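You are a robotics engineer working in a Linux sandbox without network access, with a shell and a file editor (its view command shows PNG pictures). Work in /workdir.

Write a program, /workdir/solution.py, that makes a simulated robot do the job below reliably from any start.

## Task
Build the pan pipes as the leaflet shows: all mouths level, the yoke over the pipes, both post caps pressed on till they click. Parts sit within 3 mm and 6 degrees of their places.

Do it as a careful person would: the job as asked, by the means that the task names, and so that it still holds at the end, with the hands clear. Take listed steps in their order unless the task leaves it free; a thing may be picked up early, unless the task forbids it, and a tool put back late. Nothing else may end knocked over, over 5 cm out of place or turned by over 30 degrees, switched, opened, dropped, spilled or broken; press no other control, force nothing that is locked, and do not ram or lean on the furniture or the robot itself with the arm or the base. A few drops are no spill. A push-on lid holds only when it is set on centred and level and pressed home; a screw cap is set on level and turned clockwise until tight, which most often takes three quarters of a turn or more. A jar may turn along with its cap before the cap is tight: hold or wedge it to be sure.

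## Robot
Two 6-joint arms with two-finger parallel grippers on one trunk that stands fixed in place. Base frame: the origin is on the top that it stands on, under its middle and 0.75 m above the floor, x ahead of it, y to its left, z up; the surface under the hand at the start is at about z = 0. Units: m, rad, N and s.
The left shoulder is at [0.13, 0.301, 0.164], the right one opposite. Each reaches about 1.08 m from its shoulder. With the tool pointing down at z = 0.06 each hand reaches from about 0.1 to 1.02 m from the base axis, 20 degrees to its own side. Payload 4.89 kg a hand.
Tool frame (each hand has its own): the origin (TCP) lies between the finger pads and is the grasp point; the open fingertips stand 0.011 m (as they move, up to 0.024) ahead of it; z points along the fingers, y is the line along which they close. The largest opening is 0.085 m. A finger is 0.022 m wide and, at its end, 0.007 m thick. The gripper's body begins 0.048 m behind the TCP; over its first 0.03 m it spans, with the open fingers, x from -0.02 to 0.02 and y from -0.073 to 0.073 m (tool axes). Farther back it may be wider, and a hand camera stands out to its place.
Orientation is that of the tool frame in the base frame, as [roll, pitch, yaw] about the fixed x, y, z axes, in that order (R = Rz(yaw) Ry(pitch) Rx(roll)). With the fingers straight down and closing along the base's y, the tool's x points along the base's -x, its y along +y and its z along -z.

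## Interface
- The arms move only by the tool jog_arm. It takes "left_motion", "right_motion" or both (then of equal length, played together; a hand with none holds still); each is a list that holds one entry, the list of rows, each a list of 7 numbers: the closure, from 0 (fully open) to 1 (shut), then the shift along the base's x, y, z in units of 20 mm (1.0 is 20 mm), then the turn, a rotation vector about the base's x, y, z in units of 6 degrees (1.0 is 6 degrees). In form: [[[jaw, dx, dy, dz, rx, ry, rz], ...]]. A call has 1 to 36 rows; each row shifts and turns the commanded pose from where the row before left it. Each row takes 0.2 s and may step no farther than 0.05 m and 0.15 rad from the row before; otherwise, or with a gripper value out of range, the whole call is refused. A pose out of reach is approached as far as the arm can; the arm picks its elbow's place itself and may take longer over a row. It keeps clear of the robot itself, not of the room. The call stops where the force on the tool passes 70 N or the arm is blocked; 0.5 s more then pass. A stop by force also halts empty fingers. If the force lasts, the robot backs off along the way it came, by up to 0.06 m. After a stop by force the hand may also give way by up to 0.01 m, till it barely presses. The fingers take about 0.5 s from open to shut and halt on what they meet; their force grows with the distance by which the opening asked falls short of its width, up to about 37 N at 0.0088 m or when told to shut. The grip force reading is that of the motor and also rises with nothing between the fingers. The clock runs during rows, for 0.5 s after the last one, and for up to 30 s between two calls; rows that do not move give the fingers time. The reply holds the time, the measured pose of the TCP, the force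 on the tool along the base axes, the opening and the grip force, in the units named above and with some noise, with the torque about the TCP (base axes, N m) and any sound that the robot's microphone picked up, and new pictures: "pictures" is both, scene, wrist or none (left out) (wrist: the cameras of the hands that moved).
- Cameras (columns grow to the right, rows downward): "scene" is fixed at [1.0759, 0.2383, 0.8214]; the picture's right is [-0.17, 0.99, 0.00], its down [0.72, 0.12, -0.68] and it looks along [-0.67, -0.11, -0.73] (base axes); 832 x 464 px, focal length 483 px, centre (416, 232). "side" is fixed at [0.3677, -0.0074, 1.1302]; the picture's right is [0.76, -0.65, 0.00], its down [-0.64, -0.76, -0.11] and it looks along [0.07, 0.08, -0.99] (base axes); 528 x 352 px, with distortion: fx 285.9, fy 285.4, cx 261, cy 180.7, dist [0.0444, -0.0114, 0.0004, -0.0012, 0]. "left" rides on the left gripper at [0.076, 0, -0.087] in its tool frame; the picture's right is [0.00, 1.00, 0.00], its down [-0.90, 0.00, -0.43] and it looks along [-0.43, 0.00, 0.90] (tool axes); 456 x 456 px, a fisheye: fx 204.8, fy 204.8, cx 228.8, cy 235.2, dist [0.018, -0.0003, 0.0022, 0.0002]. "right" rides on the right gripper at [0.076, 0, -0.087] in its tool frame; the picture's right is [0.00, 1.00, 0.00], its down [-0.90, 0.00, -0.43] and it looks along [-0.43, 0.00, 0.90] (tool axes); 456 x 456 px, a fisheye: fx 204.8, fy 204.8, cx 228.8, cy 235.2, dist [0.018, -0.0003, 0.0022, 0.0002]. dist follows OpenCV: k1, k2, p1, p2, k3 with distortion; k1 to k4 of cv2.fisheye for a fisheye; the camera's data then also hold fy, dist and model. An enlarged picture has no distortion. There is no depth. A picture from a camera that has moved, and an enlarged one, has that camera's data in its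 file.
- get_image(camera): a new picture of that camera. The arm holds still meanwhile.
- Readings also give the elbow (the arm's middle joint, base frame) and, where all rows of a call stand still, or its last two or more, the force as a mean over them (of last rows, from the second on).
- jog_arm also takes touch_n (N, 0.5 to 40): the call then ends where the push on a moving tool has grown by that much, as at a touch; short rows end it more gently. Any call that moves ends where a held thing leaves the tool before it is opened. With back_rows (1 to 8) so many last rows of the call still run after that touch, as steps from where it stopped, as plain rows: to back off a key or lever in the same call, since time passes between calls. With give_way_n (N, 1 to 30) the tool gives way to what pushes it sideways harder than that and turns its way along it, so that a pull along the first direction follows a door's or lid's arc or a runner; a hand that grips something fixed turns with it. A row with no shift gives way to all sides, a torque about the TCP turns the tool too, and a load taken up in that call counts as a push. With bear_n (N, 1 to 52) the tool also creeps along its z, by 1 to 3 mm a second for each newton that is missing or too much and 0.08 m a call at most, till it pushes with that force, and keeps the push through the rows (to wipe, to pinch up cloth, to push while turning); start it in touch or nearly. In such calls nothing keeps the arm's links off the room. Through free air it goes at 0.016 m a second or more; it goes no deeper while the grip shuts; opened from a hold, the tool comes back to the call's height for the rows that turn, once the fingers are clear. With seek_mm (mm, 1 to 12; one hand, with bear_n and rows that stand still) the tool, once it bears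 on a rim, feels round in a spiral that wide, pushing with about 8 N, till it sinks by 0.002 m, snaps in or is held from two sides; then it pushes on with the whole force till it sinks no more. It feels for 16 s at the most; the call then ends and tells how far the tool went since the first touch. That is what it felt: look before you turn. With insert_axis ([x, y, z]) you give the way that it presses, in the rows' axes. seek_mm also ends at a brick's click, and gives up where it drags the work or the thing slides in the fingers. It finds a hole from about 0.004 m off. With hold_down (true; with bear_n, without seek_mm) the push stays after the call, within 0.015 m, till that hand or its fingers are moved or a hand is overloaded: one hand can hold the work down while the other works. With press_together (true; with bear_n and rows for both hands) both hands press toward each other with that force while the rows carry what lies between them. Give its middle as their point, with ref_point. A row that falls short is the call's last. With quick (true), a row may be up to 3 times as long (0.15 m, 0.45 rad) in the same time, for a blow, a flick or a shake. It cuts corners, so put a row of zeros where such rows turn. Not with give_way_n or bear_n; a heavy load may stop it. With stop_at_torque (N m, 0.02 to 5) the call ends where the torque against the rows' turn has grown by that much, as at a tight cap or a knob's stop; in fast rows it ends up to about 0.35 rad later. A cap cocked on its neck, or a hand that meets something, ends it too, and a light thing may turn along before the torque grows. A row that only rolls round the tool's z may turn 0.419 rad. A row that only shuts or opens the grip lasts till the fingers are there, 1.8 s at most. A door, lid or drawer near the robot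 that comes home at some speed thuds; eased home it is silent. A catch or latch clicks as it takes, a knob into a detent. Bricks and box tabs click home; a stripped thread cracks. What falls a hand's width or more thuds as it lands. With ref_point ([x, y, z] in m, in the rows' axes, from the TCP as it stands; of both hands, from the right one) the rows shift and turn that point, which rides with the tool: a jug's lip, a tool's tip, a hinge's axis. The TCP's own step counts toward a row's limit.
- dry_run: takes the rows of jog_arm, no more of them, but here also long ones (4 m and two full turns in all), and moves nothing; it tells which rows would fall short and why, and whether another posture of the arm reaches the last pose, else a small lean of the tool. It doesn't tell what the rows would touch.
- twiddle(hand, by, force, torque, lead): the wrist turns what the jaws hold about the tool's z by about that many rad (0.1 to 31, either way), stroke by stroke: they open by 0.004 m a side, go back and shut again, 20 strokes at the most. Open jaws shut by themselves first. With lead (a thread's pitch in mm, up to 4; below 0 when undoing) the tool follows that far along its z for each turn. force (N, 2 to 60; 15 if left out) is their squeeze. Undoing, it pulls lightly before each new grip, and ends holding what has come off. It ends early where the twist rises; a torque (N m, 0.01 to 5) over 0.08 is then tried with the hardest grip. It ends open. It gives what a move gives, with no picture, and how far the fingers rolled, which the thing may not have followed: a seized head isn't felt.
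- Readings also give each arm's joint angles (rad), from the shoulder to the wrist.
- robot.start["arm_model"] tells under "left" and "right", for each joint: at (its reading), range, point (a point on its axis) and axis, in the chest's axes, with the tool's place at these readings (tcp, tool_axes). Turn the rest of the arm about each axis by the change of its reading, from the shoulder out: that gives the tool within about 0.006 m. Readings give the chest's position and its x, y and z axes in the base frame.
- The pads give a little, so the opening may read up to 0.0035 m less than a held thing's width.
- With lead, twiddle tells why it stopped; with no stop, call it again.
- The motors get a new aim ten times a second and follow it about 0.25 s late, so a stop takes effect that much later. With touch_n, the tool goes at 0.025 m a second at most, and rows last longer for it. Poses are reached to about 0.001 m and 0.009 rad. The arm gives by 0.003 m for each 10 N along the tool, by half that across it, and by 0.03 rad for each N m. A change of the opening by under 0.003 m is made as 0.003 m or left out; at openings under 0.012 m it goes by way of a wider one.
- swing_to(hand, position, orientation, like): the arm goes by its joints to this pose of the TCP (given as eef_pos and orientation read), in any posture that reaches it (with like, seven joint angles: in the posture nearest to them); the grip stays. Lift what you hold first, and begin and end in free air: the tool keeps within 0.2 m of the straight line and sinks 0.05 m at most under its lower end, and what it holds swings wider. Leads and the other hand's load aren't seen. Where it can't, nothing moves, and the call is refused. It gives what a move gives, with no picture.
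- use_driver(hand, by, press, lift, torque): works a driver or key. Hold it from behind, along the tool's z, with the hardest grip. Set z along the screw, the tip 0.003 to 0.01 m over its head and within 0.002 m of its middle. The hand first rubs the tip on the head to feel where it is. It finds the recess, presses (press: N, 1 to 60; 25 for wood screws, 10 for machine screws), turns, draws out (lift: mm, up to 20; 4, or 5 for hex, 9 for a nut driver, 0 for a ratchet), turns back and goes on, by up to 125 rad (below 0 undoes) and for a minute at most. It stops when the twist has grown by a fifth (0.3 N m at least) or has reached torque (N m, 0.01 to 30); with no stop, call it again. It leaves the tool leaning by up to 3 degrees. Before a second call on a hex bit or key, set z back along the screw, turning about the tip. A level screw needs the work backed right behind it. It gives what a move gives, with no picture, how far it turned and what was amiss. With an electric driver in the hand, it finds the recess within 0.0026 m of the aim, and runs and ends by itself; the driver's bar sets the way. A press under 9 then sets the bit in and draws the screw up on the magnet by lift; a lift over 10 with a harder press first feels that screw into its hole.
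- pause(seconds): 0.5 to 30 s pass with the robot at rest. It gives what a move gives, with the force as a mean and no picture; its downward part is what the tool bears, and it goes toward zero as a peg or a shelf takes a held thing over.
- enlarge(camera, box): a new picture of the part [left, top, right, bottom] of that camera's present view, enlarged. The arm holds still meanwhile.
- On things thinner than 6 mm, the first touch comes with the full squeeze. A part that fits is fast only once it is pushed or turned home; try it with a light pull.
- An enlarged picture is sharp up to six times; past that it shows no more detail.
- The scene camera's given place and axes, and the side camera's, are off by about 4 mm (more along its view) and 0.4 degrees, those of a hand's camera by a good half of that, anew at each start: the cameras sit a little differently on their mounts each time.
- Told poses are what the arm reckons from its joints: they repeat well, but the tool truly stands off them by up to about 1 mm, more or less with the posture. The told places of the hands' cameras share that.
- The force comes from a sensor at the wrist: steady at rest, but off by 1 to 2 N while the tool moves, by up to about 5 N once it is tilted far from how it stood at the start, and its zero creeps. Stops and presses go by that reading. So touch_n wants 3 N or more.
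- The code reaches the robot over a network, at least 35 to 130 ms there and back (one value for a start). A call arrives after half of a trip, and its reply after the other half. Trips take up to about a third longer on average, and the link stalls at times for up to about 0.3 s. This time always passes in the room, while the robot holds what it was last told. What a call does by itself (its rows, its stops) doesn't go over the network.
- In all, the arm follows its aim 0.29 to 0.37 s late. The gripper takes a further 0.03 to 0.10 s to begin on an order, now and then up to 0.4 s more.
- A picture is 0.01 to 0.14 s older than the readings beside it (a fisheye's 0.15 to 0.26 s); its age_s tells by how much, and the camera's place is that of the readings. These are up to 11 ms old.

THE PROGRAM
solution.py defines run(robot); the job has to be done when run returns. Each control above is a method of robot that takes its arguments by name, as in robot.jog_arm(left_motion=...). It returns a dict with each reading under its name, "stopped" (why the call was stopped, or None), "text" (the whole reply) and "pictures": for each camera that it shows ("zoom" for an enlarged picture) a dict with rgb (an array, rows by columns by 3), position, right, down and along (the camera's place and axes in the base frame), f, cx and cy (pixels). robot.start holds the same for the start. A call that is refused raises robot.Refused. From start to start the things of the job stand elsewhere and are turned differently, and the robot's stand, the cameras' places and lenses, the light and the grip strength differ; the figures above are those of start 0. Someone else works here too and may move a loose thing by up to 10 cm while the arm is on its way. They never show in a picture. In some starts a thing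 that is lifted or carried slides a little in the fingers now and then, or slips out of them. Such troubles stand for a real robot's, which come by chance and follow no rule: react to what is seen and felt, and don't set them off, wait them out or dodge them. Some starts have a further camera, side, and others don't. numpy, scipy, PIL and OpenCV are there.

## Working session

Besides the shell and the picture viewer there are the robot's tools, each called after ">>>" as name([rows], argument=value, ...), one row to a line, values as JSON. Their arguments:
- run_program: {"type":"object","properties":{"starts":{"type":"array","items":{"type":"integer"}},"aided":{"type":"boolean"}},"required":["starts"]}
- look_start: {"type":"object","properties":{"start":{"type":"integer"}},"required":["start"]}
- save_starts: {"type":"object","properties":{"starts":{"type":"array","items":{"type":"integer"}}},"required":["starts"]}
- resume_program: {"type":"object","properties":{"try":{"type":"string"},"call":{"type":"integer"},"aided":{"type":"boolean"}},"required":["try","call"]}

Start 0 reads:
time: 0.0
left_eef_pos: [0.4722, 0.5077, 0.3165]
left_orientation: [3.142, 0.0, -3.141]
left_contact_force: [0.0, 0.0, 0.0]
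left_wrist_torque: [0.0, 0.0, 0.0]
left_grip_width: 0.0852
left_grip_force: 0.0
left_joint angles: [-0.532, -0.218, 0.0, 1.841, 1.623, 1.571, -0.532]
left_elbow: [-0.0158, 0.3669, 0.579]
right_eef_pos: [0.561, -0.0018, 0.3093]
right_orientation: [3.141, 0.002, 3.142]
right_contact_force: [0.0, 0.0, 0.0]
right_wrist_torque: [0.0, 0.0, 0.0]
right_grip_width: 0.0852
right_grip_force: 0.0
right_joint angles: [0.489, 0.353, 0.0, 1.248, 1.602, 1.571, 0.489]
right_elbow: [0.186, -0.3452, 0.563]
chest position: [0.0001, 0.0001, 0.164]
chest axes: [[1.0, 0.0, 0.0], [0.0, 1.0, 0.0], [0.0, 0.0, 1.0]]
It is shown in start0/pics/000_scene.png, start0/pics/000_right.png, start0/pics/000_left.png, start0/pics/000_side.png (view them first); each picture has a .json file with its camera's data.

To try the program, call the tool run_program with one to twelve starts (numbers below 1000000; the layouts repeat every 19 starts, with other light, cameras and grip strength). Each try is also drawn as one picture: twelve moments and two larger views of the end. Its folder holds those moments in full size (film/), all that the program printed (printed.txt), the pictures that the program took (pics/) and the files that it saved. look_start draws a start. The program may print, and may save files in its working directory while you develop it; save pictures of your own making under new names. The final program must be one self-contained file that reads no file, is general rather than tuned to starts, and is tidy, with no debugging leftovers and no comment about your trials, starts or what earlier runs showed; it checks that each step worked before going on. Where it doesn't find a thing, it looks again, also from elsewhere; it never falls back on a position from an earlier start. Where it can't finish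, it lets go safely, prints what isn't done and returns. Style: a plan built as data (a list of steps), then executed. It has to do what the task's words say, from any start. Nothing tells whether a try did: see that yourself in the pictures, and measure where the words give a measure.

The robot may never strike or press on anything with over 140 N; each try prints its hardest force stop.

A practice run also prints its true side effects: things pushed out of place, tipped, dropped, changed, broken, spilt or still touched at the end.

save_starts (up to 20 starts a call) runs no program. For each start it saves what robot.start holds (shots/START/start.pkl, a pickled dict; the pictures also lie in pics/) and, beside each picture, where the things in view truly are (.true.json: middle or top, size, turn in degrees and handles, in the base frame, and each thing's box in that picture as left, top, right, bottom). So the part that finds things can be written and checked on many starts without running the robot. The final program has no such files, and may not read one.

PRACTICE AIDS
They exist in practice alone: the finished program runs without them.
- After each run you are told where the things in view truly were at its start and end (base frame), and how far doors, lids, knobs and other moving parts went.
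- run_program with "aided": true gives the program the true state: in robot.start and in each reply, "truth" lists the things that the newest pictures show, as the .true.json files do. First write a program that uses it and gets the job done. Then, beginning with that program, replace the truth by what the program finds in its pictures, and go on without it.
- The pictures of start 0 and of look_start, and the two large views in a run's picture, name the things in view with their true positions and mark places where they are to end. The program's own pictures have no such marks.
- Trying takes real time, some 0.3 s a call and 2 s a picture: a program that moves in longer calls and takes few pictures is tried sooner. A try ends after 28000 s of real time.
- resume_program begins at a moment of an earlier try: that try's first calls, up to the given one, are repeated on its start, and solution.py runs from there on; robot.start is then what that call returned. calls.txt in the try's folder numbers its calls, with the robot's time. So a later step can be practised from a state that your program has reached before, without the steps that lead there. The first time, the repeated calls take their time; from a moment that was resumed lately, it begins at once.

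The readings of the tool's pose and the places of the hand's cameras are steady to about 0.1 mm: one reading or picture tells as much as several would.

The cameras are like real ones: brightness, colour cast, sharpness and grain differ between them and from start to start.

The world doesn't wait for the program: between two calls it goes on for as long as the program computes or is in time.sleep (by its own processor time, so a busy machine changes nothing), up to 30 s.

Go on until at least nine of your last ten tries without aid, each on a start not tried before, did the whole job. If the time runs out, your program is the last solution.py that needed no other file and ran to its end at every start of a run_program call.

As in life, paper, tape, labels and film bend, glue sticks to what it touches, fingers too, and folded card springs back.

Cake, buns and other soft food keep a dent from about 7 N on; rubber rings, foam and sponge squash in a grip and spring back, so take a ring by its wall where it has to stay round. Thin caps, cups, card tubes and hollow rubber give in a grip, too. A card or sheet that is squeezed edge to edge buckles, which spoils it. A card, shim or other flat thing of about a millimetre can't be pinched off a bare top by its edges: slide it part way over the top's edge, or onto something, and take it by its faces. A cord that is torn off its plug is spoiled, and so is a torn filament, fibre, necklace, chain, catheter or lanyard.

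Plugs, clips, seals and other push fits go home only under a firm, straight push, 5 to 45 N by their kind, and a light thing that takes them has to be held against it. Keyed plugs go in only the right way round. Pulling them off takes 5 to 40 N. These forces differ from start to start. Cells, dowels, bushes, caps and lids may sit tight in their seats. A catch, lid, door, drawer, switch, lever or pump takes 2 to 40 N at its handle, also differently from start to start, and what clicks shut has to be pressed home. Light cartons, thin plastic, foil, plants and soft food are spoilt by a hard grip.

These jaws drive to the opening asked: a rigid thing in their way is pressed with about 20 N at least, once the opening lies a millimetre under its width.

```bash
cd /workdir; ls -laR . | head -50; cat start0/pics/*.json; nproc; free -g; python3 -c "import cv2, scipy, numpy; print(cv2.__version__, scipy.__version__, numpy.__version__)"; pip list 2>/dev/null
```

```text
.:
total 16
drwxr-xr-x  4 agent agent 4096 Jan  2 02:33 .
drwxr-xr-x 22 root  root  4096 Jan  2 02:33 ..
drwxr-xr-x  2 agent agent 4096 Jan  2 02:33 pics
drwxr-xr-x  3 agent agent 4096 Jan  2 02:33 start0

./pics:
total 8
drwxr-xr-x 2 agent agent 4096 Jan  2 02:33 .
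drwxr-xr-x 4 agent agent 4096 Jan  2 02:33 ..

./start0:
total 12
drwxr-xr-x 3 agent agent 4096 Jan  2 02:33 .
drwxr-xr-x 4 agent agent 4096 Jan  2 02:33 ..
drwxr-xr-x 2 agent agent 4096 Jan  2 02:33 pics

./start0/pics:
total 1516
drwxr-xr-x 2 agent agent   4096 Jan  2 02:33 .
drwxr-xr-x 3 agent agent   4096 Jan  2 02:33 ..
-rw-r--r-- 1 agent agent    271 Jan  1  1970 000_left.json
-rw-r--r-- 1 agent agent 308522 Jan  1  1970 000_left.png
-rw-r--r-- 1 agent agent    267 Jan  1  1970 000_right.json
-rw-r--r-- 1 agent agent 296415 Jan  1  1970 000_right.png
-rw-r--r-- 1 agent agent    196 Jan  1  1970 000_scene.json
-rw-r--r-- 1 agent agent 599694 Jan  1  1970 000_scene.png
-rw-r--r-- 1 agent agent    278 Jan  1  1970 000_side.json
-rw-r--r-- 1 agent agent 311625 Jan  1  1970 000_side.png
{"position": [0.3968, 0.5078, 0.4036], "right": [0.0007, 1.0, 0.0002], "down": [0.9025, -0.0008, 0.4307], "along": [0.4307, -0.0001, -0.9025], "f": 204.8, "cx": 228.8, "cy": 235.2, "fy": 204.8, "dist": [0.018, -0.0003, 0.0022, 0.0002], "model": "fisheye", "age_s": 0.237}{"position": [0.4853, -0.0018, 0.3959], "right": [0.0008, 1.0, 0.0004], "down": [0.902, -0.0008, 0.4318], "along": [0.4318, -0.0, -0.902], "f": 204.8, "cx": 228.8, "cy": 235.2, "fy": 204.8, "dist": [0.018, -0.0003, 0.0022, 0.0002], "model": "fisheye", "age_s": 0.228}{"position": [1.0759, 0.2383, 0.8214], "right": [-0.1658, 0.9862, 0.0], "down": [0.72, 0.1211, -0.6833], "along": [-0.6739, -0.1133, -0.7301], "f": 483.2, "cx": 416.0, "cy": 232.0, "age_s": 0.038}{"position": [0.3677, -0.0074, 1.1302], "right": [0.7615, -0.6481, 0.0], "down": [-0.6445, -0.7573, -0.1056], "along": [0.0684, 0.0804, -0.9944], "f": 285.9, "cx": 261.0, "cy": 180.7, "fy": 285.4, "dist": [0.0444, -0.0114, 0.0004, -0.0012, 0], "model": "radial", "age_s":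 0.042}2
               total        used        free      shared  buff/cache   available
Mem:               3           0           3           0           0           3
Swap:              0           0           0
4.12.0 1.16.1 2.3.5
```

View /workdir/start0/pics/000_scene.png

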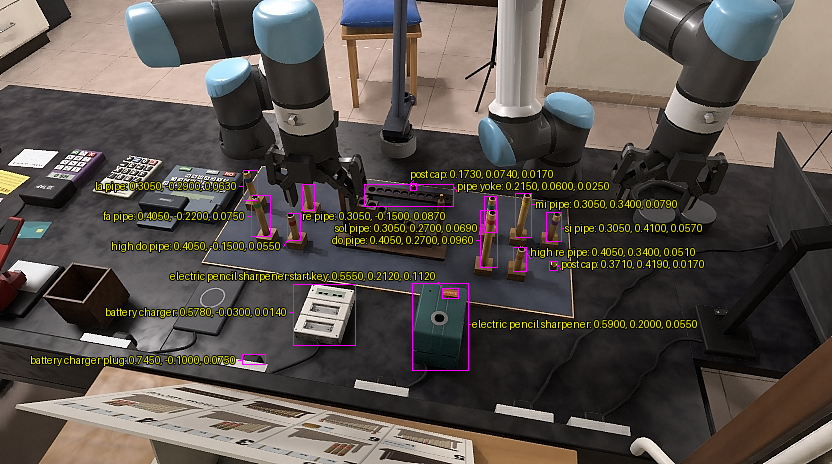

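View /workdir/start0/pics/000_right.png

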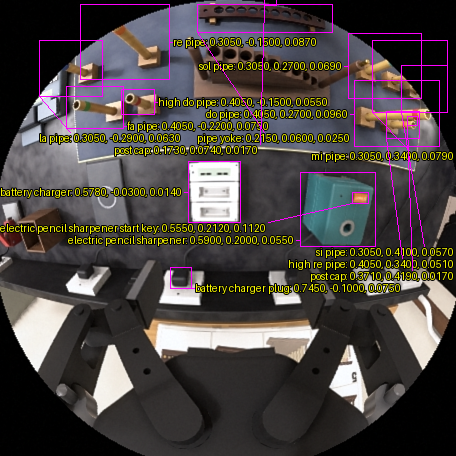

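View /workdir/start0/pics/000_left.png

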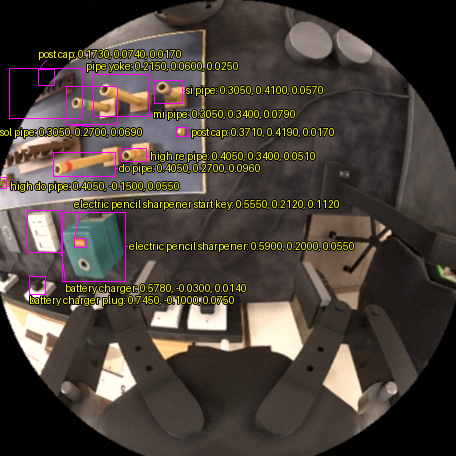

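View /workdir/start0/pics/000_side.png

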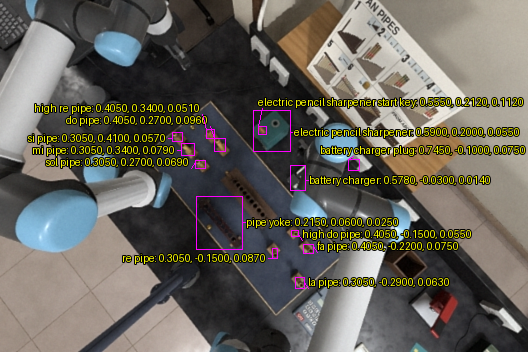

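>>> save_starts(starts=[0,1,2,3,4,5,6,7,8,9,10,11,12,13,14,15,16,17,18])

```text
shots/0: start.pkl, pics/000_scene.true.json, pics/000_right.true.json, pics/000_left.true.json, pics/000_side.true.json
shots/1: start.pkl, pics/000_scene.true.json, pics/000_right.true.json, pics/000_left.true.json, pics/000_side.true.json
shots/2: start.pkl, pics/000_scene.true.json, pics/000_right.true.json, pics/000_left.true.json, pics/000_side.true.json
shots/3: start.pkl, pics/000_scene.true.json, pics/000_right.true.json, pics/000_left.true.json, pics/000_side.true.json
shots/4: start.pkl, pics/000_scene.true.json, pics/000_right.true.json, pics/000_left.true.json, pics/000_side.true.json
shots/5: start.pkl, pics/000_scene.true.json, pics/000_right.true.json, pics/000_left.true.json, pics/000_side.true.json
shots/6: start.pkl, pics/000_scene.true.json, pics/000_right.true.json, pics/000_left.true.json, pics/000_side.true.json
shots/7: start.pkl, pics/000_scene.true.json, pics/000_right.true.json, pics/000_left.true.json, pics/000_side.true.json
shots/8: start.pkl, pics/000_scene.true.json, pics/000_right.true.json, pics/000_left.true.json, pics/000_side.true.json
shots/9: start.pkl, pics/000_scene.true.json, pics/000_right.true.json, pics/000_left.true.json, pics/000_side.true.json
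shots/10: start.pkl, pics/000_scene.true.json, pics/000_right.true.json, pics/000_left.true.json, pics/000_side.true.json
shots/11: start.pkl, pics/000_scene.true.json, pics/000_right.true.json, pics/000_left.true.json, pics/000_side.true.json
shots/12: start.pkl, pics/000_scene.true.json, pics/000_right.true.json, pics/000_left.true.json, pics/000_side.true.json
shots/13: start.pkl, pics/000_scene.true.json, pics/000_right.true.json, pics/000_left.true.json, pics/000_side.true.json
shots/14: start.pkl, pics/000_scene.true.json, pics/000_right.true.json, pics/000_left.true.json, pics/000_side.true.json
shots/15: start.pkl, pics/000_scene.true.json, pics/000_right.true.json, pics/000_left.true.json, pics/000_side.true.json
shots/16: start.pkl, pics/000_scene.true.json, pics/000_right.true.json, pics/000_left.true.json, pics/000_side.true.json
shots/17: start.pkl, pics/000_scene.true.json, pics/000_right.true.json, pics/000_left.true.json, pics/000_side.true.json
shots/18: start.pkl, pics/000_scene.true.json, pics/000_right.true.json, pics/000_left.true.json, pics/000_side.true.json
```

```bash
cd /workdir; ls -R shots/0 shots/1; cat shots/0/pics/000_scene.true.json; echo; python3 -c "
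import pickle
d=pickle.load(open('shots/0/start.pkl','rb'))
for k,v in d.items():
    if k=='pictures':
        for c,p in v.items(): print(c,{a:(b.shape if a=='rgb' else b) for a,b in p.items()})
    else: print(k,':',v)
"
```

```text
shots/0:
pics
start.pkl

shots/0/pics:
000_left.json
000_left.png
000_left.true.json
000_right.json
000_right.png
000_right.true.json
000_scene.json
000_scene.png
000_scene.true.json
000_side.json
000_side.png
000_side.true.json

shots/1:
pics
start.pkl

shots/1/pics:
000_left.json
000_left.png
000_left.true.json
000_right.json
000_right.png
000_right.true.json
000_scene.json
000_scene.png
000_scene.true.json
000_side.json
000_side.png
000_side.true.json
{"time_s": 0.0, "things": [{"name": "do pipe", "centre": [0.405, 0.27, 0.096], "size": [0.016, 0.016, 0.174], "yaw": -90.0, "tilt": 0, "foot_top_z": [0.009, 0.183], "box": [480, 210, 497, 267]}, {"name": "re pipe", "centre": [0.305, -0.15, 0.087], "size": [0.016, 0.016, 0.156], "yaw": -90.0, "tilt": 0, "foot_top_z": [0.009, 0.165], "box": [302, 184, 314, 210]}, {"name": "mi pipe", "centre": [0.305, 0.34, 0.079], "size": [0.016, 0.016, 0.14], "yaw": -90.0, "tilt": 0, "foot_top_z": [0.009, 0.149], "box": [515, 193, 531, 237]}, {"name": "fa pipe", "centre": [0.405, -0.22, 0.075], "size": [0.016, 0.016, 0.133], "yaw": -90.0, "tilt": 0, "foot_top_z": [0.009, 0.142], "box": [251, 195, 270, 236]}, {"name": "sol pipe", "centre": [0.305, 0.27, 0.069], "size": [0.016, 0.016, 0.119], "yaw": -90.0, "tilt": 0, "foot_top_z": [0.009, 0.128], "box": [484, 196, 496, 232]}, {"name": "la pipe", "centre": [0.305, -0.29, 0.063], "size": [0.016, 0.016, 0.107], "yaw": -90.0, "tilt": 0, "foot_top_z": [0.009, 0.116], "box": [243, 170, 257, 200]}, {"name": "si pipe", "centre": [0.305, 0.41, 0.057], "size": [0.016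, 0.016, 0.097], "yaw": -90.0, "tilt": 0, "foot_top_z": [0.009, 0.106], "box": [546, 212, 561, 241]}, {"name": "high do pipe", "centre": [0.405, -0.15, 0.055], "size": [0.016, 0.016, 0.092], "yaw": -90.0, "tilt": 0, "foot_top_z": [0.009, 0.101], "box": [287, 213, 300, 240]}, {"name": "high re pipe", "centre": [0.405, 0.34, 0.051], "size": [0.016, 0.016, 0.083], "yaw": -90.0, "tilt": 0, "foot_top_z": [0.009, 0.092], "box": [513, 247, 526, 271]}, {"name": "pipe yoke", "centre": [0.215, 0.06, 0.025], "size": [0.236, 0.032, 0.008], "yaw": -90.0, "tilt": 0, "foot_top_z": [0.021, 0.029], "box": [364, 184, 453, 206]}, {"name": "post cap", "centre": [0.371, 0.419, 0.017], "size": [0.016, 0.016, 0.015], "yaw": 10.0, "tilt": 0, "foot_top_z": [0.009, 0.024], "box": [549, 261, 557, 270]}, {"name": "post cap", "centre": [0.173, 0.074, 0.017], "size": [0.016, 0.016, 0.015], "yaw": 159.0, "tilt": 0, "foot_top_z": [0.009, 0.024], "box": [410, 183, 416, 190]}, {"name": "electric pencil sharpener start key", "centre": [0.555, 0.212, 0.112], "handles": [[0.555, 0.212, 0.115]], "moves": "slides", "axis": [0.0, 0.0, -1.0], "now": -0.0, "shut_open": [0.0, 0.003], "box": [442, 288, 458, 298]}, {"name": "battery charger", "centre": [0.578, -0.03, 0.014], "size": [0.09, 0.115, 0.028], "yaw": -90.0, "tilt": 0, "foot_top_z": [0.0, 0.028], "box": [293, 284, 355, 345]}, {"name": "battery charger plug", "centre": [0.745, -0.1, 0.075], "size": [0.034, 0.036, 0.043], "yaw": -90.0, "tilt": 90, "foot_top_z": [0.057, 0.093], "box": [242, 354, 265, 364]}, {"name": "electric pencil sharpener", "centre": [0.59, 0.2, 0.055], "size": [0.085, 0.11, 0.11], "yaw": -90.0, "tilt": 0, "foot_top_z": [0.0, 0.11], "box": [412, 283, 468, 370]}]}
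stopped : None
text : time: 0.0
left_eef_pos: [0.4722, 0.5077, 0.3165]
left_orientation: [3.142, 0.0, -3.141]
left_contact_force: [0.0, 0.0, 0.0]
left_wrist_torque: [0.0, 0.0, 0.0]
left_grip_width: 0.0852
left_grip_force: 0.0
left_joint angles: [-0.532, -0.218, 0.0, 1.841, 1.623, 1.571, -0.532]
left_elbow: [-0.0158, 0.3669, 0.579]
right_eef_pos: [0.561, -0.0018, 0.3093]
right_orientation: [3.141, 0.002, 3.142]
right_contact_force: [0.0, 0.0, 0.0]
right_wrist_torque: [0.0, 0.0, 0.0]
right_grip_width: 0.0852
right_grip_force: 0.0
right_joint angles: [0.489, 0.353, 0.0, 1.248, 1.602, 1.571, 0.489]
right_elbow: [0.186, -0.3452, 0.563]
chest position: [0.0001, 0.0001, 0.164]
chest axes: [[1.0, 0.0, 0.0], [0.0, 1.0, 0.0], [0.0, 0.0, 1.0]]
time : 0.0
left_eef_pos : [0.4722, 0.5077, 0.3165]
left_orientation : [3.142, 0.0, -3.141]
left_contact_force : [0.0, 0.0, 0.0]
left_wrist_torque : [0.0, 0.0, 0.0]
left_grip_width : 0.0852
left_grip_force : 0.0
left_joint angles : [-0.532, -0.218, 0.0, 1.841, 1.623, 1.571, -0.532]
left_elbow : [-0.0158, 0.3669, 0.579]
right_eef_pos : [0.561, -0.0018, 0.3093]
right_orientation : [3.141, 0.002, 3.142]
right_contact_force : [0.0, 0.0, 0.0]
right_wrist_torque : [0.0, 0.0, 0.0]
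right_grip_width : 0.0852
right_grip_force : 0.0
right_joint angles : [0.489, 0.353, 0.0, 1.248, 1.602, 1.571, 0.489]
right_elbow : [0.186, -0.3452, 0.563]
chest position : [0.0001, 0.0001, 0.164]
chest axes : [[1.0, 0.0, 0.0], [0.0, 1.0, 0.0], [0.0, 0.0, 1.0]]
scene {'position': array([1.0759, 0.2383, 0.8214]), 'right': array([-0.1658,  0.9862,  0.    ]), 'down': array([ 0.72  ,  0.1211, -0.6833]), 'along': array([-0.6739, -0.1133, -0.7301]), 'f': 483.2, 'cx': 416.0, 'cy': 232.0, 'age_s': 0.038, 'rgb': (464, 832, 3)}
right {'position': array([ 0.4853, -0.0018,  0.3959]), 'right': array([8.e-04, 1.e+00, 4.e-04]), 'down': array([ 9.020e-01, -8.000e-04,  4.318e-01]), 'along': array([ 0.4318, -0.    , -0.902 ]), 'f': 204.8, 'cx': 228.8, 'cy': 235.2, 'fy': 204.8, 'dist': array([ 0.018 , -0.0003,  0.0022,  0.0002]), 'model': 'fisheye', 'age_s': 0.228, 'rgb': (456, 456, 3)}
left {'position': array([0.3968, 0.5078, 0.4036]), 'right': array([7.e-04, 1.e+00, 2.e-04]), 'down': array([ 9.025e-01, -8.000e-04,  4.307e-01]), 'along': array([ 4.307e-01, -1.000e-04, -9.025e-01]), 'f': 204.8, 'cx': 228.8, 'cy': 235.2, 'fy': 204.8, 'dist': array([ 0.018 , -0.0003,  0.0022,  0.0002]), 'model': 'fisheye', 'age_s': 0.237, 'rgb': (456, 456, 3)}
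side {'position': array([ 0.3677, -0.0074,  1.1302]), 'right': array([ 0.7615, -0.6481,  0.    ]), 'down': array([-0.6445, -0.7573, -0.1056]), 'along': array([ 0.0684,  0.0804, -0.9944]), 'f': 285.9, 'cx': 261.0, 'cy': 180.7, 'fy': 285.4, 'dist': array([ 0.0444, -0.0114,  0.0004, -0.0012,  0.    ]), 'model': 'radial', 'age_s': 0.042, 'rgb': (352, 528, 3)}
arm_model : {'left': {'at': [-0.53285, -0.21834, 0.0, 1.8415, 1.62298, 1.5708, -0.53267], 'range': [[-2.96706, 2.96706], [-1.65806, 1.95477], [0.0, 0.0], [0.03491, 2.86234], [-1.15192, 4.76475], [-2.96706, 2.96706], [-3.05433, 3.05433]], 'point': [[0.06, 0.42, 0.0], [0.1301, 0.3011, 0.0], [0.1301, 0.3011, 0.0], [-0.0157, 0.3672, 0.4149], [0.3215, 0.5661, 0.3945], [0.386, 0.4567, 0.3945], [0.4721, 0.5075, 0.2944]], 'axis': [[0.0, 0.0, -1.0], [-0.5079, 0.8614, 0.0], [0.0, 0.0, 0.0], [-0.5079, 0.8614, 0.0], [0.5079, -0.8614, 0.0], [0.8614, 0.5079, 0.0], [0.0001, 0.0, 1.0]], 'slides': [False, False, False, False, False, False, False], 'tcp': [0.4721, 0.5075, 0.1524], 'tool_axes': [[-1.0, -0.0002, 0.0001], [-0.0002, 1.0, 0.0], [-0.0001, 0.0, -1.0]]}, 'right': {'at': [0.48852, 0.35221, 0.0, 1.24843, 1.60186, 1.5708, 0.48834], 'range': [[-2.96706, 2.96706], [-1.65806, 1.95477], [0.0, 0.0], [0.03491, 2.86234], [-1.15192, 4.76475], [-2.96706, 2.96706], [-3.05433, 3.05433]], 'point': [[0.06, -0.42, 0.0], [-0.0048, -0.2981, 0.0], [-0.0048, -0.2981, 0.0], [0.1862, -0.345, 0.399], [0.5322, -0.1611, 0.3873], [0.4725, -0.049, 0.3873], [0.561, -0.002, 0.2874]], 'axis': [[0.0, 0.0, 1.0], [-0.4693, 0.883, 0.0], [0.0, 0.0, 0.0], [-0.4693, 0.883, 0.0], [0.4693, -0.883, 0.0], [-0.883, -0.4693, -0.0013], [0.0012, 0.0006, -1.0]], 'slides': [False, False, False, False, False, False, False], 'tcp': [0.5611, -0.0019, 0.1454], 'tool_axes': [[-1.0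, -0.0002, -0.0012], [-0.0002, 1.0, 0.0006], [0.0012, 0.0006, -1.0]]}}
```

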